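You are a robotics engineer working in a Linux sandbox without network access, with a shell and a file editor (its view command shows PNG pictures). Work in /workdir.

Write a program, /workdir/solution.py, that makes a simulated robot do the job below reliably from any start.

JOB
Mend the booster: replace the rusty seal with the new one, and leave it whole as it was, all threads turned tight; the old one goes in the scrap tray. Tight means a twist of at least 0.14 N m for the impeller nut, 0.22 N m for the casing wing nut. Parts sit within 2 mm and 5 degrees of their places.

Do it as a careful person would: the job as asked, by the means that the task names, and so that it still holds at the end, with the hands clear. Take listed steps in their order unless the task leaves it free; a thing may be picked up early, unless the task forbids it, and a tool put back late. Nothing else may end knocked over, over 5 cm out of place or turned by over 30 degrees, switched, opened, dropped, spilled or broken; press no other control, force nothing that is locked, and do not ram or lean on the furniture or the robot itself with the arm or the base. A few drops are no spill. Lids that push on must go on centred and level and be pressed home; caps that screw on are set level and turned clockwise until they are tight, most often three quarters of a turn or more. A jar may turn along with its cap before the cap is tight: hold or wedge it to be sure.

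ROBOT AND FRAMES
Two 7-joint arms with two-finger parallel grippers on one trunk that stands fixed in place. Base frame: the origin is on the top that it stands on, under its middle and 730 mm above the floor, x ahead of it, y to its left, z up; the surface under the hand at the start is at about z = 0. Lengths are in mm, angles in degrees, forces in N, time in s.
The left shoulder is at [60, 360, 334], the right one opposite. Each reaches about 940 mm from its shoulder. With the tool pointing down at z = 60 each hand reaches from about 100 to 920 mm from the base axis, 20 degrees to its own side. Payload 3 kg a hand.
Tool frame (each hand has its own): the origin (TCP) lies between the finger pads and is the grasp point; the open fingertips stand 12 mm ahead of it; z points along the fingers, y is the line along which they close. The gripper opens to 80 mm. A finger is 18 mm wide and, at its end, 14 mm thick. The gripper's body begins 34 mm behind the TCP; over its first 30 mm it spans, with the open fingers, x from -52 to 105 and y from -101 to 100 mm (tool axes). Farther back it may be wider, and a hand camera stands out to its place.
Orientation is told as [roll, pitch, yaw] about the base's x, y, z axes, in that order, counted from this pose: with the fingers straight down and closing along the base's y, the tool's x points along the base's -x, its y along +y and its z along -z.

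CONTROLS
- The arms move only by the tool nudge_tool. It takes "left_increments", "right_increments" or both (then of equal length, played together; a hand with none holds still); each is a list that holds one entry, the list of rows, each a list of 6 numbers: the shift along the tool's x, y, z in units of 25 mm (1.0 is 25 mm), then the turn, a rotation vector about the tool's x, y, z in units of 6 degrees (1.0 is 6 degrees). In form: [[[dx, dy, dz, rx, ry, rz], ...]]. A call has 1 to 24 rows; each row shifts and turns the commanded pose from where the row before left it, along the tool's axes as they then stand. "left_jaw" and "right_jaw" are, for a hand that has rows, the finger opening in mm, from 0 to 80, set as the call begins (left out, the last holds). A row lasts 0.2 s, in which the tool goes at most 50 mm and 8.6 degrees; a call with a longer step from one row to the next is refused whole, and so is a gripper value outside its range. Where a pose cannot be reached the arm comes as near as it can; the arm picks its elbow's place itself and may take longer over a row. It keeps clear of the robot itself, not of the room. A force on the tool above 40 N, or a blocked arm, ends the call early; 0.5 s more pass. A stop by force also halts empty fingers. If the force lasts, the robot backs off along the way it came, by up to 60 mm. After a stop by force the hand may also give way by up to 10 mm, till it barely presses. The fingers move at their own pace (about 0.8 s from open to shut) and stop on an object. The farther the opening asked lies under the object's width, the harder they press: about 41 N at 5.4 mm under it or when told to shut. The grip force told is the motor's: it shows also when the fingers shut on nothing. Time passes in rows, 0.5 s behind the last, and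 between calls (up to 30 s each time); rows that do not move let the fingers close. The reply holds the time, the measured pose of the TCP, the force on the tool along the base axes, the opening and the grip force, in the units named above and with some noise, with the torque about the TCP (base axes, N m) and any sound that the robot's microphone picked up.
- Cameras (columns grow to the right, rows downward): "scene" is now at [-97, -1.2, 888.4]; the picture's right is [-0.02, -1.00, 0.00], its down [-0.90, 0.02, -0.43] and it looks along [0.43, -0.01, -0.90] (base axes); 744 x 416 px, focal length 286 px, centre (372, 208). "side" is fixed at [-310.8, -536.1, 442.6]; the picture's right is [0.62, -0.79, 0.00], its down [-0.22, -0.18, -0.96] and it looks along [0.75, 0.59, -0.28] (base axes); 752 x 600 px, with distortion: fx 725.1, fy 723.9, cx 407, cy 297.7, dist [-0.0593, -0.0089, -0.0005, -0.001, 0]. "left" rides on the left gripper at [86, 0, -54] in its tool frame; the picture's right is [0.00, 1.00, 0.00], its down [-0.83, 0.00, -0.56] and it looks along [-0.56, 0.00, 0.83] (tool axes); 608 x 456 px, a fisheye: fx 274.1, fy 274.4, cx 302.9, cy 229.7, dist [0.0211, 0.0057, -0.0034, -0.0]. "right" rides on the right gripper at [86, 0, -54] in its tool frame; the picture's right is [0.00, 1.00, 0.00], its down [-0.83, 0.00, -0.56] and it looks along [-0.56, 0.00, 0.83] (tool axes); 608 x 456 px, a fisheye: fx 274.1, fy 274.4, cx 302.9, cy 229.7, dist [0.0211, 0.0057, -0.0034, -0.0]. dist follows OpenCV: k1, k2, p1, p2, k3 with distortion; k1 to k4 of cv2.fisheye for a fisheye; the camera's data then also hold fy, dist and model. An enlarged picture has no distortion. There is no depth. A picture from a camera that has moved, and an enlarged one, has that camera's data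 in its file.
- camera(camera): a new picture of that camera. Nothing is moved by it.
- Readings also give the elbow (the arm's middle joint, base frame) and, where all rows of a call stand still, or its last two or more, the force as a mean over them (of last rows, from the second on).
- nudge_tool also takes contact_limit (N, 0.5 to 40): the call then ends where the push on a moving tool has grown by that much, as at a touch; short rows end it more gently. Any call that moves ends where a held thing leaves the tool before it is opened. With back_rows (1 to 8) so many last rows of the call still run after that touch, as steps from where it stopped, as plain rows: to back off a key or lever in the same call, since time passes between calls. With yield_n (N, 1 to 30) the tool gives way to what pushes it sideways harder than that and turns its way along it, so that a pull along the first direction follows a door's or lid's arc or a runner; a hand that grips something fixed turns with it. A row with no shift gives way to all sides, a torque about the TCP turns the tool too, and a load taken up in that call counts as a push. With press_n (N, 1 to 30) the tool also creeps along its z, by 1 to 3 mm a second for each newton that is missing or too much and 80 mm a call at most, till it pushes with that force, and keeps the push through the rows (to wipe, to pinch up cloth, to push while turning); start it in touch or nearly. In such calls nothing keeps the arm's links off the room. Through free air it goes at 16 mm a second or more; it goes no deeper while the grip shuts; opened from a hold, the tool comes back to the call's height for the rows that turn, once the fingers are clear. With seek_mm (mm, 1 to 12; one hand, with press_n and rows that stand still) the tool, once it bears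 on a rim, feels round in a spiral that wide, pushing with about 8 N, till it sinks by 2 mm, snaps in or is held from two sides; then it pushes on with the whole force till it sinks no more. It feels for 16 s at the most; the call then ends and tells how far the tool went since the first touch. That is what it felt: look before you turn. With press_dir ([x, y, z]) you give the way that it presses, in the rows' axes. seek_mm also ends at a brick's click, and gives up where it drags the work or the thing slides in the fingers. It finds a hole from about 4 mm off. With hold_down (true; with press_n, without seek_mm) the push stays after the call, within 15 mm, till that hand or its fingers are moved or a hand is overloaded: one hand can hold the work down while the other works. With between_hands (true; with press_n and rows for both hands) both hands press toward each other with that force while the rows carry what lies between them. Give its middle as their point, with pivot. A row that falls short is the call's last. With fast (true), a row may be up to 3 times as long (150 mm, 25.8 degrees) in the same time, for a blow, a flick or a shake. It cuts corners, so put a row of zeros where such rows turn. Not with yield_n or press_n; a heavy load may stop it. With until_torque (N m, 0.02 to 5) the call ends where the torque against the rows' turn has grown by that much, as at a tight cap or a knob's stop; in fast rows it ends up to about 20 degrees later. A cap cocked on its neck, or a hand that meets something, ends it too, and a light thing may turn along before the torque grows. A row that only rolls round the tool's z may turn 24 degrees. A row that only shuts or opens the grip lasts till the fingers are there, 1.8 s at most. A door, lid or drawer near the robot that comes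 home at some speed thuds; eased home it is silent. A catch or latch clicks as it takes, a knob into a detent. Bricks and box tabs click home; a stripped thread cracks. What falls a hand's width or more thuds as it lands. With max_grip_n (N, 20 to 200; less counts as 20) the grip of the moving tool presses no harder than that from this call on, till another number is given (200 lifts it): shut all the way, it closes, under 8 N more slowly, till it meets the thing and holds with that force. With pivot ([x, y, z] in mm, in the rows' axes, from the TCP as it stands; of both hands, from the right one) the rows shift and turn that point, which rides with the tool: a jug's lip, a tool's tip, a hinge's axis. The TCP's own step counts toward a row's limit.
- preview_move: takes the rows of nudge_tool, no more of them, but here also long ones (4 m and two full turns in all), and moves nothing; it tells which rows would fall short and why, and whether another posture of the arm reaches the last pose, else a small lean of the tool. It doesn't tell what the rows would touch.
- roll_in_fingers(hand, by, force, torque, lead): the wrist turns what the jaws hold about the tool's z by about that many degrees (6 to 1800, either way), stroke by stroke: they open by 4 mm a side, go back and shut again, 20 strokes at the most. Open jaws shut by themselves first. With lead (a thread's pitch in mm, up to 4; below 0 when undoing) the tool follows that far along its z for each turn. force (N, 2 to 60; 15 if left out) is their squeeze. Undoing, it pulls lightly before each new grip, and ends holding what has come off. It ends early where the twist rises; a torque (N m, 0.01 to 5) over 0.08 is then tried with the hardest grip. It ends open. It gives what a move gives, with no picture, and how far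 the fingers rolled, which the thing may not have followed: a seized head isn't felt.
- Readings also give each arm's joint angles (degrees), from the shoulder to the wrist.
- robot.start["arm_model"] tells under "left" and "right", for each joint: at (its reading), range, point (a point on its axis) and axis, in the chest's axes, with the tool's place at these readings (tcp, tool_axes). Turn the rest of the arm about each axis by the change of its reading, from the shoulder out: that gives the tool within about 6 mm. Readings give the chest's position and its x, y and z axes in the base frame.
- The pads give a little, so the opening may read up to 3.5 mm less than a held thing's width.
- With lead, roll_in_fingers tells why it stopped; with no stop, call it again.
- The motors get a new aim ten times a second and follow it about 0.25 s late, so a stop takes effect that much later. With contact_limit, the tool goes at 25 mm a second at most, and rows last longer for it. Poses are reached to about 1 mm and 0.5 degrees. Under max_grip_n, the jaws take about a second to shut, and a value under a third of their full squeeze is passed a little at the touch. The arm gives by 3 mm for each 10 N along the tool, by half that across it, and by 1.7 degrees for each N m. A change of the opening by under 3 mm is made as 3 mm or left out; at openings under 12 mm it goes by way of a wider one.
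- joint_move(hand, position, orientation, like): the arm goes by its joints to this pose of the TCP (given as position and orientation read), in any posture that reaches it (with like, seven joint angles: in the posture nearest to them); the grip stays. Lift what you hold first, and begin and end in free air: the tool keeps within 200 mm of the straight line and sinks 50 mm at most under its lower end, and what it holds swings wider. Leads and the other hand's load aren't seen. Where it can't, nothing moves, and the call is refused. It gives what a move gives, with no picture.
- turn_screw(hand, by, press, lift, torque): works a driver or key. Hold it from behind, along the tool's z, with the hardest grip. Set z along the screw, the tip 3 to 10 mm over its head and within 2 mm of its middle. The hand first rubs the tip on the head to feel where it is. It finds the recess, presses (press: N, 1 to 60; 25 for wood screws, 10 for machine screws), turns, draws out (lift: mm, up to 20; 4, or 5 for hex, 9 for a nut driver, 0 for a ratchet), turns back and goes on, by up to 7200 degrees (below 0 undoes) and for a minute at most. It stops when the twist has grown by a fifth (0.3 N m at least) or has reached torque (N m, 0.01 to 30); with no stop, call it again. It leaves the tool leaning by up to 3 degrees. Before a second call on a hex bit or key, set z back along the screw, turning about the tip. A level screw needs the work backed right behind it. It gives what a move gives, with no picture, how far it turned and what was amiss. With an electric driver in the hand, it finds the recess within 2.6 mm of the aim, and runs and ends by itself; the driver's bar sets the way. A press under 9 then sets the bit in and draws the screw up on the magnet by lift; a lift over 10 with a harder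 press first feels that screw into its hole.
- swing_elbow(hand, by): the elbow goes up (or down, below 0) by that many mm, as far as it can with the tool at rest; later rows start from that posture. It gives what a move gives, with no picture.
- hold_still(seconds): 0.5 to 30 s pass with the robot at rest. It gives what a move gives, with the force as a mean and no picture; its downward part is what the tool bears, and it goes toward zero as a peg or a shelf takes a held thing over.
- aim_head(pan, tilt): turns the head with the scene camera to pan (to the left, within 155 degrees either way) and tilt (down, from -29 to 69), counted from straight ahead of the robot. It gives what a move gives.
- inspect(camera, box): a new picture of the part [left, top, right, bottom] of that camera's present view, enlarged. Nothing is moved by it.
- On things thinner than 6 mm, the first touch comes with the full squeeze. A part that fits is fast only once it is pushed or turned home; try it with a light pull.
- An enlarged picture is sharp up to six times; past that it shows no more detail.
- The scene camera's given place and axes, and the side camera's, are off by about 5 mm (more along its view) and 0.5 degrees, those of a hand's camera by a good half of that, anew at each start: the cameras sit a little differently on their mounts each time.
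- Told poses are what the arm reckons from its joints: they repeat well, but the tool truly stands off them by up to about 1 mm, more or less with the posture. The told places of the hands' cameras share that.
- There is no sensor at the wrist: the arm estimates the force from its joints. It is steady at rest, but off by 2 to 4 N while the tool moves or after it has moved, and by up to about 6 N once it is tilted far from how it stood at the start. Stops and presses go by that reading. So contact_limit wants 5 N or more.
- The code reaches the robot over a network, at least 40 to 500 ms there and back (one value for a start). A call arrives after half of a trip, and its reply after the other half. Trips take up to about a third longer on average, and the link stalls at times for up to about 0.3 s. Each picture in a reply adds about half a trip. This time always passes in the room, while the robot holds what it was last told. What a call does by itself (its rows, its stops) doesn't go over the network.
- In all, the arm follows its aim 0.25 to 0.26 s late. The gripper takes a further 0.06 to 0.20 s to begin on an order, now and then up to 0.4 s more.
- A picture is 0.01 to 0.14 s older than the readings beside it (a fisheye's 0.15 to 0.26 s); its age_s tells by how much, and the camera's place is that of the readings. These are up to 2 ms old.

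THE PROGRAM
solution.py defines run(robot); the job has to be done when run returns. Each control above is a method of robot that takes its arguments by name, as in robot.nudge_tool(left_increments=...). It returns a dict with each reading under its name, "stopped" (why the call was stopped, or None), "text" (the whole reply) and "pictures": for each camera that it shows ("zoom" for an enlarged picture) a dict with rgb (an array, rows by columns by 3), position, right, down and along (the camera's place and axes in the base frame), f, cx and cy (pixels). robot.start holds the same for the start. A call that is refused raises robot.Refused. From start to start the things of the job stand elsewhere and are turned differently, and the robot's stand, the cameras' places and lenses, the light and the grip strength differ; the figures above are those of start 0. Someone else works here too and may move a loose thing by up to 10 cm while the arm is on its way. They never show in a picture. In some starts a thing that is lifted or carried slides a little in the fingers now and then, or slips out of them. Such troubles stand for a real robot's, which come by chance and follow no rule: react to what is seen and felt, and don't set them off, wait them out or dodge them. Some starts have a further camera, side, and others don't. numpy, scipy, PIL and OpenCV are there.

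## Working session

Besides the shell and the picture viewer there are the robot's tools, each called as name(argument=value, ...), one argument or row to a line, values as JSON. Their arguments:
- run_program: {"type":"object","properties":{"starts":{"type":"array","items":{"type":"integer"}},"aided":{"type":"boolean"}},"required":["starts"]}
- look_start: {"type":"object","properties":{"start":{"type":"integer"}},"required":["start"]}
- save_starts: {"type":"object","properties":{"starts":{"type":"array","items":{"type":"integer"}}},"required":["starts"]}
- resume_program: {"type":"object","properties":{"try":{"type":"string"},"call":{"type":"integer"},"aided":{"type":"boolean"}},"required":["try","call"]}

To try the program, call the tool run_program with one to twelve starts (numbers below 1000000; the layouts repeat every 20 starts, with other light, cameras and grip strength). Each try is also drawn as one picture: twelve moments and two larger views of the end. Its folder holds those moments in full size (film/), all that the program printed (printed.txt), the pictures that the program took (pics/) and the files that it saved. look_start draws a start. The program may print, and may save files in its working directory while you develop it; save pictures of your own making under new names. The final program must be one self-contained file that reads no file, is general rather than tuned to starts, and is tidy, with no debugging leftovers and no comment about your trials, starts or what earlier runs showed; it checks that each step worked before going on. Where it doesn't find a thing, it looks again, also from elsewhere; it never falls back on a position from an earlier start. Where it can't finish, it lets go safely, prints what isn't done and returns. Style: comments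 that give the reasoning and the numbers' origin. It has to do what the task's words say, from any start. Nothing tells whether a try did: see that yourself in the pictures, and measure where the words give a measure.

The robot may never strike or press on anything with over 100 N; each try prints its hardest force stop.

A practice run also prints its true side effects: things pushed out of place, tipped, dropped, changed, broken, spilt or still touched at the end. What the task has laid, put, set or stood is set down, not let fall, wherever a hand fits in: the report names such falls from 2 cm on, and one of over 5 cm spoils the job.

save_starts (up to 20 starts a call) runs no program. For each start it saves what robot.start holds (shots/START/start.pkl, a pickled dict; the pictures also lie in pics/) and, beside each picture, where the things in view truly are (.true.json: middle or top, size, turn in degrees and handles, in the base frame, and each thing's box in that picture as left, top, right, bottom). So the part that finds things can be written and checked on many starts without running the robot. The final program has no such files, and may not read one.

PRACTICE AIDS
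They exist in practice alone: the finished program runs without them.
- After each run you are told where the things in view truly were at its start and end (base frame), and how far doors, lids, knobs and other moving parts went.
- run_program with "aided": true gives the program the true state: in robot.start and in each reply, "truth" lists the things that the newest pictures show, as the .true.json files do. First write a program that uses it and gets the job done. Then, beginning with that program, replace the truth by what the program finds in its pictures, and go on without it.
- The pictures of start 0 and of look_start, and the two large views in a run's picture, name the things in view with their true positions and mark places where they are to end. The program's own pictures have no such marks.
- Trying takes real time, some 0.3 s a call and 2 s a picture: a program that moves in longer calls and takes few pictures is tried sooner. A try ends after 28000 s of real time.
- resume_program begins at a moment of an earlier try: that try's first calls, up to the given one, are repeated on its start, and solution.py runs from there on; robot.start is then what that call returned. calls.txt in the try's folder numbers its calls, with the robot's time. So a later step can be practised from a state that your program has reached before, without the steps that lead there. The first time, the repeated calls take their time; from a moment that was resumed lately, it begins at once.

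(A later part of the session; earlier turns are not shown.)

```bash
cd /workdir && wc -l src/*.py && cat src/10_head.py src/20_arm.py
```

```text
   53 src/10_head.py
  183 src/20_arm.py
  272 src/30_vision.py
  136 src/40_parts.py
   46 src/50_coarse.py
  119 src/60_bench.py
  286 src/70_hand.py
  362 src/80_job.py
 1457 total
"""Replace the rusty shaft seal of the booster pump.

The leaflet shows the stack on the upright motor: seal, spacer, impeller and impeller nut on the
shaft, and the casing over them, held by two wing nuts. The pump is fixed to the bench, so the right
arm does all the work and the left one keeps out of its way.

Lengths are in mm, angles in degrees, forces in N and torques in N m, in the base frame unless said
otherwise. A hand's pose is [x, y, z, yaw, lean]. A thing's `where` is [x, y, z, yaw, tilt about x,
tilt about y], taken at the middle of its foot. The parts' sizes were measured in enlarged pictures.
"""
import itertools
import math
from dataclasses import dataclass
from typing import Callable

import cv2
import numpy as np
from scipy.optimize import least_squares
from scipy.spatial.transform import Rotation


class Trouble(Exception):
    """A step can't be finished."""


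class Mishap(Trouble):
    """A step went wrong in a way that another try may mend."""


def spin(degrees):
    """Rotation about the vertical."""
    c, s = math.cos(math.radians(degrees)), math.sin(math.radians(degrees))
    return np.array([[c, -s, 0.0], [s, c, 0.0], [0.0, 0.0, 1.0]])


def wrap(degrees, period=360.0):
    """The equivalent angle that lies nearest to zero."""
    return (degrees + period / 2) % period - period / 2


def gap(a, b):
    """Distance seen from above."""
    return math.hypot(a[0] - b[0], a[1] - b[1])


def bearing(origin, point):
    return math.degrees(math.atan2(point[1] - origin[1], point[0] - origin[0]))


def upright(point, z=0.0, yaw=0.0):
    return np.array([point[0], point[1], z, yaw, 0.0, 0.0])


# ------------------------------------------------------------------ the arms

DOWN = np.diag([-1.0, 1.0, -1.0])  # tool axes at roll = pitch = yaw = 0
FINGERTIP = 12.4  # the fingertips' lead over the TCP
WRIST = 207.0  # behind the TCP
FOLDED = 305.0  # with the wrist nearer to its shoulder, seen from above, the elbow swings out and down
REACH = 760.0  # from the shoulder, seen from above; at 785 the arm is stretched
TRAVEL = 215.0  # TCP height at which the casing, 62 below it, passes 18 over the studs
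STILL = [[0.0] * 6]  # a row that doesn't move


def tool_axes(yaw, lean=0.0):
    """Tool axes as columns. A positive lean moves the wrist toward the camera's side."""
    return spin(yaw) @ DOWN @ Rotation.from_euler('y', -lean, degrees=True).as_matrix()


def pose(point, z, yaw, lean=0.0):
    return np.array([point[0], point[1], z, yaw, lean], float)


def backed(target, distance):
    """The pose drawn back along its own fingers."""
    return target - np.append(tool_axes(*target[3:])[:, 2] * distance, [0, 0])


def aloft(target):
    """The pose drawn back to the travelling height."""
    return backed(target, max(TRAVEL - target[2], 0) / math.cos(math.radians(target[4])))


def between(start, targets, step, turn):
    """Poses from `start` through the targets, at most `step` mm and `turn` degrees apart."""
    poses = []
    for target in targets:
        change = target - start
        count = math.ceil(max(np.linalg.norm(change[:3]) / step, np.linalg.norm(change[3:]) / turn))
        poses += [start + change * (i + 1) / count for i in range(count)]
        start = target
    return poses or [start]


class Arm:
    """One arm. Rows are relative to a commanded pose that can't be read, so it is tracked in `aim`."""

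    def __init__(self, robot, side):
        self.robot, self.side = robot, side
        self.shoulder = np.array(robot.start['arm_model'][side]['point'][0][:2])
        self.aim = np.zeros(5)
        self.read(robot.start)
        self.rebase()

    def read(self, reply):
        self.position = np.array(reply[self.side + '_position'], float)
        angles = reply[self.side + '_orientation']
        self.axes = Rotation.from_euler('xyz', angles, degrees=True).as_matrix() @ DOWN
        self.force = np.array(reply[self.side + '_ft_force'], float)
        self.twist = reply[self.side + '_moment'][2]
        self.opening = reply[self.side + '_opening']
        self.elbow = np.array(reply[self.side + '_elbow'], float)
        self.joints = reply[self.side + '_joint angles']
        self.stop = reply['stopped'] or ''

    def measured(self):
        closing = self.axes[:, 1]
        yaw = math.degrees(math.atan2(-closing[0], closing[1]))
        yaw = self.aim[3] + wrap(yaw - self.aim[3])  # yaw counts on past 180, as the wrist does
        return np.array([*self.position, yaw, -math.degrees(math.asin(self.axes[2, 0]))])

    def rebase(self):
        """Take the measured pose for the commanded one: true in free air and after a stop."""
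        self.aim, self.aim_axes = self.measured(), self.axes

    def middle_yaw(self, point):
        """The hand's yaw over a point when the last joint is mid-range; it has 164 either way."""
        return bearing(self.shoulder, point) + 45

    def span(self, there):
        """From the shoulder to the wrist, seen from above."""
        return gap(backed(there, WRIST), self.shoulder)

    def unfolded(self, there):
        """The pose moved straight away from the shoulder, as far as the elbow needs to stay up."""
        outward = spin(bearing(self.shoulder, backed(there, WRIST)))[:, 0]
        return there + [*outward * max(FOLDED + 3 - self.span(there), 0), 0, 0]

    def rows(self, poses):
        rows, axes, place = [], self.aim_axes, self.aim[:3]
        for there in poses:
            turned = tool_axes(*there[3:])
            turn = Rotation.from_matrix(axes.T @ turned).as_rotvec(degrees=True)
            rows.append([*(axes.T @ (there[:3] - place) / 25), *(turn / 6)])
            axes, place = turned, there[:3]
        return np.array(rows).tolist()

    def play(self, rows, jaw=None, **options):
        """Send rows, 24 to a call. False if they were cut short."""
        if jaw is not None:
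            options[self.side + '_jaw'] = float(np.clip(jaw, 0, 80))
        for i in range(0, len(rows), 24):
            options[self.side + '_increments'] = [rows[i:i + 24]]
            reply = self.robot.nudge_tool(**options)
            self.read(reply)
            if 'out of reach' in reply['text'] and not self.stop:
                self.stop = 'out of reach'
            if "on the row's line" in self.stop:  # a touch; it is only ever sought straight ahead
                ahead = self.aim_axes @ rows[i][:3] / np.linalg.norm(rows[i][:3])
                self.aim[:3] += ahead * (ahead @ (self.position - self.aim[:3]))
            elif self.stop:
                self.rebase()
            if self.stop:
                return False
        return True

    def go(self, *targets, step=40.0, rest=0, jaw=None, **options):
        """Move through the poses and stand for `rest` rows. False if stopped on the way."""
        rows = self.rows(between(self.aim, targets, step, 7.5))  # a row may turn by 8.6
        arrived = self.play(rows + STILL * rest, jaw, **options)
        if arrived:
            self.aim, self.aim_axes = targets[-1].copy(), tool_axes(*targets[-1][3:])
        return arrived

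    def twirl(self, *moves, jaw=None, lead_in=(), **options):
        """Moves (rows, turn, rise) along the fingers' own axis, about which a row may turn by 24."""
        rows = [[0.0, 0.0, -rise / count / 25, 0.0, 0.0, -turn / count / 6]
                for count, turn, rise in moves for _ in range(count)]
        arrived = self.play([*lead_in, *np.array(rows).tolist()], jaw, **options)
        if arrived:
            _, turn, rise = np.sum(moves, axis=0)
            self.aim = self.aim + [*(-rise * self.aim_axes[:, 2]), turn, 0]
            self.aim_axes = self.aim_axes @ spin(-turn)
        return arrived

    def settle(self, target):
        """Go to a near pose in free air and take out the tracking's drift."""
        for _ in range(3):
            if not self.go(target, step=10, rest=1):
                return False
            self.trim(0.7)
            if np.abs(self.position - target[:3]).max() < 0.4:
                break
        return True

    def trim(self, gain):
        """In free air, put a share of the miss down to drift; the rest is the arm's scatter of 0.3 mm."""
        self.aim[:3] += gain * (self.position - self.aim[:3])

    def raised(self, rise):
        return self.aim + [0, 0, rise, 0, 0]

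    def jaws(self, opening):
        self.play(STILL, opening)

    def raise_elbow(self):
        """Turning strokes work the elbow sideways, and the forearm would sweep where it isn't expected."""
        aside = (spin(-bearing(self.shoulder, self.position))[:2, :2] @ (self.elbow[:2] - self.shoulder))[1]
        if abs(aside) > 50:
            self.read(self.robot.swing_elbow(hand=self.side, by=200))

    def untwist(self):
        """With the upper arm upright, joints 1 and 3 can wind against each other unseen."""
        self.raise_elbow()
        turn = Rotation.from_matrix(tool_axes(*self.aim[3:]) @ DOWN).as_euler('xyz', degrees=True)
        for _ in range(3):
            if abs(self.joints[2]) < 45:
                return
            like = np.array(self.joints) + np.clip(self.joints[2], -50, 50) * np.array([1, 0, -1, 0, 0, 0, 0])
            try:
                self.read(self.robot.joint_move(hand=self.side, position=self.aim[:3].tolist(),
                                                orientation=turn.tolist(), like=like.tolist()))
            except self.robot.Refused:
                return  # a wound posture still works; it only leaves less range
            self.rebase()

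    def can_reach(self, *targets):
        """The robot's own verdict on a way; it knows its joints, its trunk and the other arm."""
        poses = between(self.aim, targets, 10, 3)
        if min(map(self.span, poses)) < min(FOLDED, self.span(self.aim) - 1):
            return False
        poses = [poses[round(i)] for i in np.linspace(len(poses) - 1, 0, 24, endpoint=False)[::-1]]
        reply = self.robot.preview_move(**{self.side + '_increments': [self.rows(poses)]})
        return 'every row is in reach' in reply['text']
```

```bash
cd /workdir && cat src/30_vision.py src/40_parts.py
```

```text
# ------------------------------------------------------------------ pictures

BENCH = np.array([330.0, 0.0, 0.0])  # middle of the area that both arms can work in


class View:
    """A picture with its camera.

    `error` is the camera's shift and turn in its own axes, `wood` the bench's tint in that camera.
    """

    def __init__(self, picture, error=np.zeros(6), wood=None):
        self.picture, self.wood = picture, wood
        self.rgb = np.asarray(picture['rgb'], np.float32)
        self.tensors, self.paints = {}, {}
        self.correct(error)

    def correct(self, error):
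        told = np.array([self.picture[key] for key in ('right', 'down', 'along')], float).T
        self.place = np.array(self.picture['position'], float) + told @ error[:3]
        self.axes = told @ Rotation.from_rotvec(error[3:], degrees=True).as_matrix()

    def project(self, points):
        x, y, z = np.moveaxis((np.asarray(points, float) - self.place) @ self.axes, -1, 0)
        lens = self.picture
        if lens.get('model') == 'fisheye':
            off = np.maximum(np.hypot(x, y), 1e-9)
            angle = np.arctan2(off, z)
            scale = angle * np.polyval([*lens['dist'][::-1], 1.0], angle ** 2) / off
        else:
            scale = 1 / np.maximum(z, 1e-3)
        return np.stack([lens['cx'] + lens['f'] * x * scale,
                         lens['cy'] + lens.get('fy', lens['f']) * y * scale], -1)

    def scale(self, point):
        """Pixels per mm at a point."""
        ends = self.project([point, point + self.axes[:, 0]])
        return float(np.linalg.norm(ends[1] - ends[0]))

    def edges(self, blur):
        """Colour structure tensor, scaled so that a step of n grey levels gives n squared."""
        blur = round(max(blur, 0.8), 1)
        if blur not in self.tensors:
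            soft = cv2.GaussianBlur(self.rgb, (0, 0), blur)
            gain = math.sqrt(2 * math.pi * (blur ** 2 + 1)) / 8  # Sobel's weights add up to 8
            dx, dy = (cv2.Sobel(soft, cv2.CV_32F, i, 1 - i) * gain for i in (1, 0))
            self.tensors[blur] = np.dstack([(dx * dx).mean(2), (dx * dy).mean(2), (dy * dy).mean(2)])
        return self.tensors[blur]

    def contrast(self, pixels, normals, blur):
        """Edge strength across and along the given normals."""
        xx, xy, yy = np.moveaxis(sample(self.edges(blur), pixels), -1, 0)
        nx, ny = normals[..., 0], normals[..., 1]
        across = np.maximum(xx * nx * nx + 2 * xy * nx * ny + yy * ny * ny, 0)
        return np.sqrt(across), np.sqrt(np.maximum(xx + yy - across, 0))

    def tints(self):
        """log(R/B), log(R/G) and log brightness: shade changes only the last."""
        logs = np.log(cv2.GaussianBlur(self.rgb, (0, 0), 0.7) + 8)
        return np.dstack([logs[..., 0] - logs[..., 2], logs[..., 0] - logs[..., 1], logs.mean(2)])

    def learn_wood(self):
        """Take the wood's tint from a wide view, in which most of the bench is bare."""
        pixels = self.project(BENCH + grid(330, 10))
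        pixels = pixels[((pixels > 0) & (pixels < self.rgb.shape[1::-1])).all(1)]
        tints = sample(self.tints(), pixels[None])[0]
        self.wood = np.median(tints[tints[:, 0] > np.percentile(tints[:, 0], 40)], axis=0)

    def paint(self, colour):
        """A map from 0 to 1 of one colour, judged against the wood so that the cast drops out."""
        if not self.paints:
            warm, ruddy, light = np.moveaxis(self.tints() - self.wood, -1, 0)

            def ramp(values, start, end):
                return np.clip((values - start) / (end - start), 0, 1)

            # Against wood, log(R/B) is -1.4 on the pump, -0.35 on grey and white and +0.6 on brass;
            # log(R/G) is +0.9 on the tray.
            blue, red = ramp(warm, -0.7, -1.1), ramp(ruddy, 0.35, 0.65)
            grey = ramp(warm, -0.1, -0.25) * (1 - blue)
            brass = ramp(warm, 0.2, 0.45) * (1 - red)
            self.paints = {'blue': blue, 'red': red, 'grey': grey, 'brass': brass,
                           'white': grey * ramp(light, 0.1, 0.35),
                           'wood': (1 - blue) * (1 - red) * (1 - grey) * (1 - brass)}
        return self.paints[colour]

    def outline(self, strokes):
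        """Middles and normals in the picture of short 3-D strokes [..., 2, 3]."""
        ends = self.project(strokes)
        run = ends[..., 1, :] - ends[..., 0, :]
        run /= np.maximum(np.linalg.norm(run, axis=-1, keepdims=True), 1e-9)
        return ends.mean(-2), run[..., ::-1] * [1, -1]


def sample(image, pixels):
    pixels = np.clip(pixels, -9, 9999).astype(np.float32)
    return cv2.remap(image, pixels[..., 0], pixels[..., 1], cv2.INTER_LINEAR)


def circle(radius, z, centre=(0.0, 0.0), count=None, arc=(0, 360)):
    """A level circle, or an arc of it, as short strokes."""
    count = count or int(min(16 + 2 * radius, 56) * (arc[1] - arc[0]) / 360)
    angles = np.radians(arc[0] + (np.arange(count)[:, None] + [0.45, 0.55]) * (arc[1] - arc[0]) / count)
    return np.stack([centre[0] + radius * np.cos(angles), centre[1] + radius * np.sin(angles),
                     np.full(angles.shape, float(z))], -1)


def line(start, end, count):
    shares = (np.arange(count)[:, None, None] + np.array([0.45, 0.55])[:, None]) / count
    return np.array(start, float) + shares * (np.array(end, float) - start)


def polygon(corners, count):
    return np.concatenate([line(corners[i - 1], corner, count) for i, corner in enumerate(corners)])


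def rectangle(half_x, half_y, z, count):
    return polygon([(half_x, half_y, z), (-half_x, half_y, z), (-half_x, -half_y, z),
                    (half_x, -half_y, z)], count)


def attitude(where):
    """Axes of a part at [x, y, z, yaw, tilt about base x, tilt about base y]."""
    return Rotation.from_rotvec([where[4], where[5], 0.0], degrees=True).as_matrix() @ spin(where[3])


def placed(strokes, where):
    return strokes @ attitude(where).T + where[:3]


def match(view, strokes, reach, blur=1.0):
    """For each stroke the nearest edge within `reach` pixels: its place, normal and weight."""
    middles, normals = view.outline(strokes)
    steps = np.arange(-reach - 0.5, reach + 0.6, 0.5)
    pixels = middles[:, None] + steps[:, None] * normals[:, None]
    across, along = view.contrast(pixels, normals[:, None], blur)
    before, here, after = across[:, :-2], across[:, 1:-1], across[:, 2:]
    # An edge peaks across the stroke and runs within 27 degrees of it; under 5 levels it is grain.
    peak = (here >= before) & (here > after) & (here > 5) & (here > 2 * along[:, 1:-1])
    merit = peak * here / (here + 15) * np.exp(-0.5 * (steps[1:-1] / reach) ** 2)
    rows, best = np.arange(len(merit)), merit.argmax(1)
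    a, b, c = before[rows, best], here[rows, best], after[rows, best]
    shift = steps[1:-1][best] + 0.25 * (a - c) / np.minimum(a - 2 * b + c, -1e-6) * peak[rows, best]
    return middles + shift[:, None] * normals, normals, peak[rows, best] * b / (b + 15)


def misfit(view, strokes, matched):
    found, normals, weights = matched
    return weights * ((view.project(strokes.mean(1)) - found) * normals).sum(1)


def refine(view, strokes, where, freedom):
    """Pull an outline onto the picture's edges.

    Each row of `freedom` is a change of `where` that is to be expected. Returns the pose and the
    share of the outline that lies on an edge.
    """
    freedom = np.atleast_2d(np.array(freedom, float))
    amounts = np.zeros(len(freedom))
    scale = view.scale(where[:3])
    for reach in (1.2, 0.8, 0.5, 0.35):  # mm
        matched = match(view, placed(strokes, where + amounts @ freedom), max(reach * scale, 1.5))
        amounts = least_squares(
            lambda a: np.append(misfit(view, placed(strokes, where + a @ freedom), matched), 0.5 * a),
            amounts, loss='soft_l1', f_scale=0.5, max_nfev=12).x
    where = where + amounts @ freedom
    weights = match(view, placed(strokes, where), max(0.3 * scale, 1.0))[2]
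    return where, float((weights > 0).mean())


def search(view, strokes, starts, shifts, blur):
    """Score the outline at each start pose, moved by each shift. Returns (score, pose), best first."""
    ranked = []
    for where in starts:
        base = placed(strokes, where)
        normals = view.outline(base)[1]
        scores = []
        for part in np.array_split(shifts, 1 + len(shifts) // 4000):
            pixels = view.project(base.mean(1) + part[:, None])
            across, along = view.contrast(pixels, normals, blur * view.scale(where[:3]))
            scores.append((across / (across + 20) - 0.7 * along / (along + 20)).mean(1))
        scores = np.concatenate(scores)
        best = scores.argmax()
        ranked.append((float(scores[best]), where + np.append(shifts[best], [0, 0, 0])))
    return sorted(ranked, key=lambda entry: -entry[0])


def probe(view, patches, yaws, places):
    """Coarse search by colour. `patches` holds (strokes, colour map) pairs that should agree.

    Returns the product of the patches' mean values at the best place, and that pose.
    """
    best = (-1.0, None)
    for yaw in yaws:
        scores = np.ones(len(places))
        for strokes, image in patches:
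            points = strokes.mean(1) @ spin(yaw).T
            scores *= np.concatenate([sample(image, view.project(points + part[:, None])).mean(1)
                                      for part in np.array_split(places, 1 + len(places) // 8000)])
        if scores.max() > best[0]:
            best = (float(scores.max()), np.array([*places[scores.argmax()], yaw, 0, 0]))
    return best


def grid(reach, step):
    """Level shifts that fill a disc."""
    ticks = np.arange(-math.floor(reach / step), math.floor(reach / step) + 1) * step
    x, y = np.meshgrid(ticks, ticks)
    return np.stack([x, y, 0 * x], -1)[np.hypot(x, y) <= reach]


def calibrate(views, strokes, where):
    """The hand camera's mounting error and a fixed part's pose, from views all round that part."""
    def unpack(values):
        for view in views:
            view.correct(values[:6])
        return where + [values[6], values[7], 0, values[8], 0, 0]

    expected = np.array([3, 3, 5, 0.3, 0.3, 0.3, 9, 9, 9])  # the mount's stated tolerance
    values = np.zeros(9)
    for reach in (12.0, 2.0, 0.0, 0.0):
        here = unpack(values)
        matches = []
        for view in views:
            # At first the views disagree by millimetres, so each finds the part on its own.
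            own = here
            if reach:
                own = search(view, strokes, [here], grid(reach, 0.5), 0.5)[0][1]
                own = refine(view, strokes, own, np.diag([1, 1, 2, 1, 0, 0])[:4])[0]
            matches.append(match(view, placed(strokes, own), max(0.4 * view.scale(here[:3]), 1.5)))

        def misfits(trial):
            outline = placed(strokes, unpack(trial))
            return np.concatenate([trial / expected]
                                  + [misfit(v, outline, m) for v, m in zip(views, matches)])

        values = least_squares(misfits, values, loss='soft_l1', f_scale=0.5, max_nfev=25).x
    shares = [(m[2] > 0).mean() for m in matches]
    return values[:6], unpack(values), shares


class HandCamera:
    """The camera on a hand, with what has been learnt about it."""

    def __init__(self, robot, arm):
        self.robot, self.arm = robot, arm
        self.lens = robot.start['pictures'][arm.side]
        self.mount = {key: arm.axes.T @ self.lens[key] for key in ('right', 'down', 'along')}
        self.offset = arm.axes.T @ (self.lens['position'] - arm.position)
        self.error, self.wood = np.zeros(6), None

    def learn_wood(self):
        view = View(self.robot.camera(camera=self.arm.side)['pictures'][self.arm.side])
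        view.learn_wood()
        self.wood = view.wood

    def look(self, point, radius):
        """An enlarged picture of what lies within `radius` of a point."""
        now = {key: self.arm.axes @ axis for key, axis in self.mount.items()}
        now['position'] = self.arm.position + self.arm.axes @ self.offset
        whole = View({**self.lens, **now}, self.error, self.wood)
        return enlarge(self.robot, self.arm.side, whole, point, radius, self.error)


def enlarge(robot, camera, whole, point, radius, error=np.zeros(6)):
    size = np.array(whole.rgb.shape[1::-1], float)
    half = min(whole.picture['f'] * radius / np.linalg.norm(point[:3] - whole.place), size[1] / 2)
    middle = np.clip(whole.project(point[:3]), half, size - half)
    reply = robot.inspect(camera=camera, box=np.append(middle - half, middle + half).tolist())
    return View(reply['pictures']['zoom'], error, whole.wood)


# ------------------------------------------------------------------ the parts
# An outline is given the camera's bearing, because only the near half of a foot shows.

STUD = 58.0  # from the shaft to each stud, along the pump's y
STUD_TOP, SHAFT_TOP = 135.0, 128.7


def near_arc(radius, z, facing):
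    return circle(radius, z, arc=(facing - 60, facing + 60))


def seal_outline(facing):
    return np.concatenate([circle(13.8, 16), circle(6.4, 15.7), near_arc(14, 0.6, facing)])


def spacer_outline(facing):
    return np.concatenate([circle(10.8, 9), circle(7, 9), circle(6.2, 8.4), near_arc(11, 0.6, facing)])


def impeller_outline(facing):
    return np.concatenate([circle(28.9, 9.6), circle(17.05, 9.6), circle(10, 11.7), circle(5.35, 11.6),
                           near_arc(29, 0.5, facing)])


def hex_outline(facing):
    corners = np.array([spin(angle) @ [10.97, 0, 0] for angle in range(0, 360, 60)])  # 19 across flats
    strokes = [polygon(corners + [0, 0, 13], 6), circle(4.2, 13)]
    for i, corner in enumerate(corners):
        if abs(wrap(60 * i - 30 - facing)) < 61:
            strokes.append(line(corners[i - 1], corner, 5))
    return np.concatenate(strokes)


def wing_outline(facing):
    strokes = [circle(3.4, 8.5), near_arc(8, 0, facing)]
    for turn in (0, 180):
        half = [circle(8, 7.7, arc=(25, 155)), circle(6.8, 9, arc=(25, 155))]
        for side in (-2, 2):
            half += [line((8, side, 14), (13, side, 19), 4), line((13, side, 19), (17, side, 19), 4)]
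        strokes.append(np.concatenate(half) @ spin(turn).T)
    return np.concatenate(strokes)


def casing_top():
    """The inlet pipe's rim and the shoulder of the body."""
    return np.concatenate([circle(14.25, 68.3), circle(18, 68), circle(36.9, 45.15), circle(39.9, 41.75)])


def casing_outline(facing):
    strokes = [casing_top()]
    for side in (-1, 1):
        lug, outward = (0, side * STUD), 90 * side
        strokes += [circle(3.5, 45, lug), circle(9.5, 45, lug, arc=(outward - 110, outward + 110))]
    return np.concatenate(strokes)


def closed_pump():
    """The casing and the hubs of both wing nuts, whichever way their wings stand."""
    hubs = [circle(radius, z, (0, side)) for side in (-STUD, STUD)
            for radius, z in ((3.4, 135.5), (6.8, 136), (8, 134.7))]
    return np.concatenate([casing_top() + [0, 0, 82]] + hubs)


@dataclass(eq=False)
class Part:
    name: str
    outline: Callable
    radius: float  # of its footprint
    height: float
    seat: float  # height of its foot on the pump
    grip: float  # of the TCP over its foot; on the bench the fingertips need 12.4 of that
    width: float  # what the opening reads with it in the fingers
    jaw: float  # the opening with which the fingers pass it
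    period: float = 0.0  # the hand's yaw for a grip recurs at this angle; 0 if it is round
    side: float = 0.0  # of its seat, along the pump's y
    pitch: float = 0.0
    tight: float = 0.0  # the twist asked for
    guided: float = 2.0  # from this far over its seat, it can be let go and pushed home
    where: np.ndarray = None  # None while it is in the hand or not yet found
    home: np.ndarray = None  # the hand's pose for setting it aside
    pickup: np.ndarray = None  # and the one for taking it from where it lay at first


def wing_nut(name, side):
    """It is held by the hub, with its wings between the fingers; open, they pass round the wings."""
    return Part(name, wing_outline, radius=19, height=19.5, seat=127, grip=14.5, width=14.7, jaw=39,
                period=180, side=side, pitch=1.0, tight=0.22)


LEFT_NUT, RIGHT_NUT = wing_nut('left wing nut', STUD), wing_nut('right wing nut', -STUD)
CASING = Part('casing', casing_outline, radius=69, height=68, seat=82, grip=62, width=37.6, jaw=54, period=180)
HEX_NUT = Part('impeller nut', hex_outline, radius=11, height=13, seat=119, grip=14.5, width=18.3, jaw=30,
               period=60, pitch=1.25, tight=0.14)
IMPELLER = Part('impeller', impeller_outline, radius=29, height=12, seat=107, grip=14.5, width=57.4, jaw=74)
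SPACER = Part('spacer', spacer_outline, radius=11, height=9, seat=98, grip=14, width=21, jaw=34)
# On the shaft a seal can't be gripped lower than 20: the camera's bracket would meet a stud.
OLD_SEAL = Part('rusty seal', seal_outline, radius=14, height=16, seat=82, grip=20, width=26.8, jaw=35)
NEW_SEAL = Part('new seal', seal_outline, radius=14, height=16, seat=82, grip=15, width=26.8, jaw=42,
                guided=28)

STACK = [LEFT_NUT, RIGHT_NUT, CASING, HEX_NUT, IMPELLER, SPACER]  # in the order in which they come off
PARTS = STACK + [OLD_SEAL, NEW_SEAL]


def outline_at(view, part, where):
    return part.outline(bearing(where, view.place) - where[3])


def tint(view, colour, strokes, where):
    return float(sample(view.paint(colour), view.project(placed(strokes, where))).mean())


def fit(view, part, guess, shifts, step, turn):
    """Find an upright part at one of the shifts, `step` apart, and within `turn` degrees of a guess.

    Returns its pose and the share of its outline that lies on edges.
    """
    yaw_step = math.degrees(max(1.5 * step, 1.5) / part.radius)  # the rim moves by 1.5 steps
    turns = math.ceil(min(turn, part.period / 2) / yaw_step)
    ranked = []
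    for yaw in guess[3] + yaw_step * np.arange(-turns, turns + 1):
        start = upright(guess, guess[2], yaw)
        ranked += search(view, outline_at(view, part, start), [start], shifts, 0.8 * step)
    best = max(ranked, key=lambda entry: entry[0])[1]
    # From one view, height and distance can't be told apart, so only one of them is left free.
    leeway = [0.15, 0.15, 2] if shifts[:, 2].any() else [2, 2, 0]
    where, share = refine(view, outline_at(view, part, best), best,
                          np.diag([*leeway, 5 if part.period else 0, 0, 0])[:4])
    if part is CASING:  # only the outlet's brass ring tells its front from its back
        front, back = (tint(view, 'brass', line((x, -10, 44), (x, 10, 44), 6), where) for x in (-58, 58))
        where[3] += 180 if back > front + 0.2 else 0
    if part in (OLD_SEAL, NEW_SEAL):  # they differ only by the rust, whose colour is between red and brass
        rusty = sum(tint(view, colour, circle(11, 16), where) for colour in ('red', 'brass')) > 0.4
        share *= rusty == (part is OLD_SEAL)
    return where, share
```

```bash
cd /workdir && cat src/50_coarse.py src/60_bench.py
```

```text
# ------------------------------------------------------------------ the big things

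def leaflet_rim(margin):
    """The leaflet's face, 420 x 306 mm, leaning back 30 degrees; its origin is the middle of its foot."""
    slope = np.array([0.5, 0.0, 0.866])
    low, high, side = -margin * slope, (306 + margin) * slope, np.array([0, 210.0 + margin, 0])
    return polygon([low - side, low + side, high + side, high - side], 9)


def spot_pump(view):
    blue = view.paint('blue')
    patches = [(circle(32, 114), blue), (circle(18, 124), blue), (circle(52, 114), 1 - 0.7 * blue)]
    return probe(view, patches, [0], BENCH + grid(380, 5))


def spot_leaflet(view):
    white = view.paint('white')
    patches = [(leaflet_rim(-12), white), (leaflet_rim(-70), white), (leaflet_rim(20), 1 - white)]
    where = probe(view, patches, range(-60, 61, 6), BENCH + grid(380, 15))[1]
    patches = [(leaflet_rim(-4), white), (leaflet_rim(6), 1 - white)]
    return probe(view, patches, where[3] + np.arange(-6, 7), where[:3] + grid(30, 2))


def spot_tray(view, around=BENCH, reach=380):
    """A red patch of about its size first, then its rim, which is 4.5 wide round a floor of 100 x 80."""
    red = view.paint('red')
    patches = [(rectangle(50, 40, 15, 6), red), (rectangle(25, 20, 4, 2), red),
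               (rectangle(64, 54, 15, 6), 1 - 0.8 * red)]
    where = probe(view, patches, range(0, 180, 15), around + grid(reach, 8))[1]
    patches = [(rectangle(52.5, 42.5, 25, 12), red), (rectangle(58, 48, 25, 12), 1 - 0.8 * red)]
    return probe(view, patches, where[3] + np.arange(-30, 31, 2), where[:3] + grid(14, 1))


def spot_seal(view):
    """Only a first guess: a grey dot of its size with wood all round."""
    return probe(view, [(circle(9, 12), view.paint('grey')), (circle(23, 8), view.paint('wood'))],
                 [0], BENCH + grid(380, 3))


def spot_walls(view):
    """The x and y at which the bench ends, ahead and on the left: where no 50 mm of wood are seen."""
    x, y = np.meshgrid(np.arange(100, 1000, 5.0), np.arange(-500, 1000, 5.0))
    wood = sample(view.paint('wood'), view.project(np.dstack([x, y, 0 * x]))) > 0.5
    wood = cv2.morphologyEx(wood.astype(np.uint8), cv2.MORPH_OPEN, np.ones((10, 10), np.uint8)) > 0
    return np.array([x[wood].max(), y[wood].max()])

# ------------------------------------------------------------------ keeping clear

MARGIN = 6.0  # between the hand and anything that it isn't meant to touch
ROOMY = 12.0  # the same where there is a choice of place


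def hand_boxes(opening, load=None):
    """The hand as boxes [middle, half size] in tool axes, as measured in pictures and by touch."""
    half = opening / 2
    boxes = [[(0, 0, 2), (9.5, half + 14.5, 10.4)],  # fingers
             [(0, 0, -21), (11, half + 27, 13)],  # their shanks
             [(0, 0, -95), (27, 103, 61)],  # body
             [(27, 0, -67), (81, 17, 26)],  # camera and its bracket
             [(0, 0, -145), (46, 46, 60)]]  # flange
    if load:
        boxes.append([(0, 0, load.grip - load.height / 2), (load.radius, load.radius, load.height / 2)])
    return np.array(boxes)


def balls(strokes, radius):
    points = strokes.mean(1)
    return np.column_stack([points, np.full(len(points), radius)])


def moved(cloud, where):
    return np.column_stack([placed(cloud[:, :3], where), cloud[:, 3]])


def motor_cloud():
    """Base plate, motor, terminal box, lugs, studs and shaft, as balls [x, y, z, radius]."""
    cloud = [balls(rectangle(58, 66, 4, 16), 6), balls(line((0, 0, 82), (0, 0, SHAFT_TOP - 6), 6), 6)]
    cloud += [balls(circle(37, z, count=24), 10) for z in (15, 30, 45, 60, 75)]
    cloud += [balls(rectangle(9, 20, z, 5) + [54, 0, 0], 5) for z in (30, 45, 60)]
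    for side in (-STUD, STUD):
        cloud += [balls(line((0, 0.7 * side, 72), (0, 1.1 * side, 72), 3), 11),
                  balls(line((0, side, 80), (0, side, STUD_TOP), 10), 4)]
    return np.concatenate(cloud)


def part_cloud(part):
    if part is CASING:
        return np.concatenate([balls(circle(31, z, count=20), 10) for z in (10, 35)] + [
            balls(circle(11, 60, count=8), 9), balls(line((0, -65, 37), (0, 65, 37), 10), 11),
            balls(line((-30, 0, 29), (-55, 0, 29), 3), 17)])
    return np.concatenate([balls(circle(part.radius - 4, z, count=12), 4) for z in (4, part.height - 4)])


def leaflet_cloud():
    """Its face and the prop behind; the balls' size covers the head camera's error as well."""
    return np.concatenate([balls(line((x, -210, z), (x, 210, z), 28), 14) for z in range(0, 266, 15)
                           for x in (0.577 * z, 193 - 0.15 * z)])


def wall_cloud(ahead, left):
    """Balls so large that they are flat, set 25 nearer for the head camera's error."""
    return np.array([[ahead + 1e5, 0, 0, 1e5 + 25], [0, left + 1e5, 0, 1e5 + 25]])


def robot_cloud(shoulder):
    """The left arm's base and the head's post, on the slim side: the robot has the last word on them."""
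    x, y = shoulder * [1, -1]
    return np.concatenate([balls(line((x, y, 0), (x, y, 420), 14), 95),
                           balls(line((0, 0, 0), (0, 0, 120), 10), 16)])


class Bench:
    """What stands where, and how near the hand would come to it."""

    def __init__(self, shoulder):
        self.shoulder = shoulder
        self.pump = self.tray = self.leaflet = self.walls = None

    def cloud(self, *ignored, homes=False):
        """Everything but these parts; with `homes`, also the others as they will stand when set aside."""
        clouds = [robot_cloud(self.shoulder), wall_cloud(*self.walls), moved(motor_cloud(), self.pump),
                  moved(leaflet_cloud(), self.leaflet)]
        clouds += [moved(balls(rectangle(52.5, 42.5, z, 18), 3.5), self.tray) for z in (10, 22.5)]
        for part in PARTS:
            if part not in ignored and part.where is not None:
                clouds.append(moved(part_cloud(part), part.where))
            if part not in ignored and homes and part.home is not None:
                clouds.append(moved(part_cloud(part), upright(part.home, 0, part.home[3])))
        return np.concatenate(clouds)

    def holds(self, point):
        """True for the part of the bench that belongs to this job; other work lies farther off."""
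        return point[0] > 40 and (point[:2] < self.walls).all() and gap(point, self.pump) < 490

    def clearance(self, poses, boxes, cloud):
        """The least distance between the hand and anything else over these poses, up to 30."""
        least = 30.0
        for there in poses:
            axes = tool_axes(*there[3:])
            near = cloud[np.linalg.norm(cloud[:, :3] - backed(there, 110)[:3], axis=1) - cloud[:, 3] < 260]
            outside = np.abs(((near[:, :3] - there[:3]) @ axes)[:, None] - boxes[:, 0]) - boxes[:, 1]
            distances = np.linalg.norm(np.maximum(outside, 0), axis=2).min(1)
            # The wrist's bend lies 88 toward the shoulder and reaches 135 to each side.
            for side in (-65, 0, 65):
                bend = there[:3] - WRIST * axes[:, 2] + spin(bearing(there, self.shoulder)) @ [88, side, 0]
                distances = np.minimum(distances, np.linalg.norm(near[:, :3] - bend, axis=1) - 70)
            least = (distances - near[:, 3]).min(initial=least)
        return least

    def free_spots(self, part):
        """Places in reach with room for a part, the handiest first."""
        cloud = self.cloud(part, homes=True)
        spots = [spot for spot in BENCH + grid(600, 15)
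                 if self.holds(spot) and FOLDED + 15 < gap(spot, self.shoulder) < REACH
                 and (np.linalg.norm(cloud[:, :2] - spot[:2], axis=1) - cloud[:, 3]).min() > part.radius + 20]
        handy = self.shoulder + [360, 100]
        return sorted(spots, key=lambda spot: gap(spot, self.pump) + 1.5 * gap(spot, handy))

    def hinders(self, part, home):
        """True if the part, set aside like that, would be in the hand's way to another."""
        body = moved(part_cloud(part), upright(home, 0, home[3]))
        return any(self.clearance([there], hand_boxes(other.jaw, other), body) < ROOMY
                   for other in PARTS if other is not part
                   for there in (other.home, other.pickup) if there is not None and gap(there, home) < 220)
```

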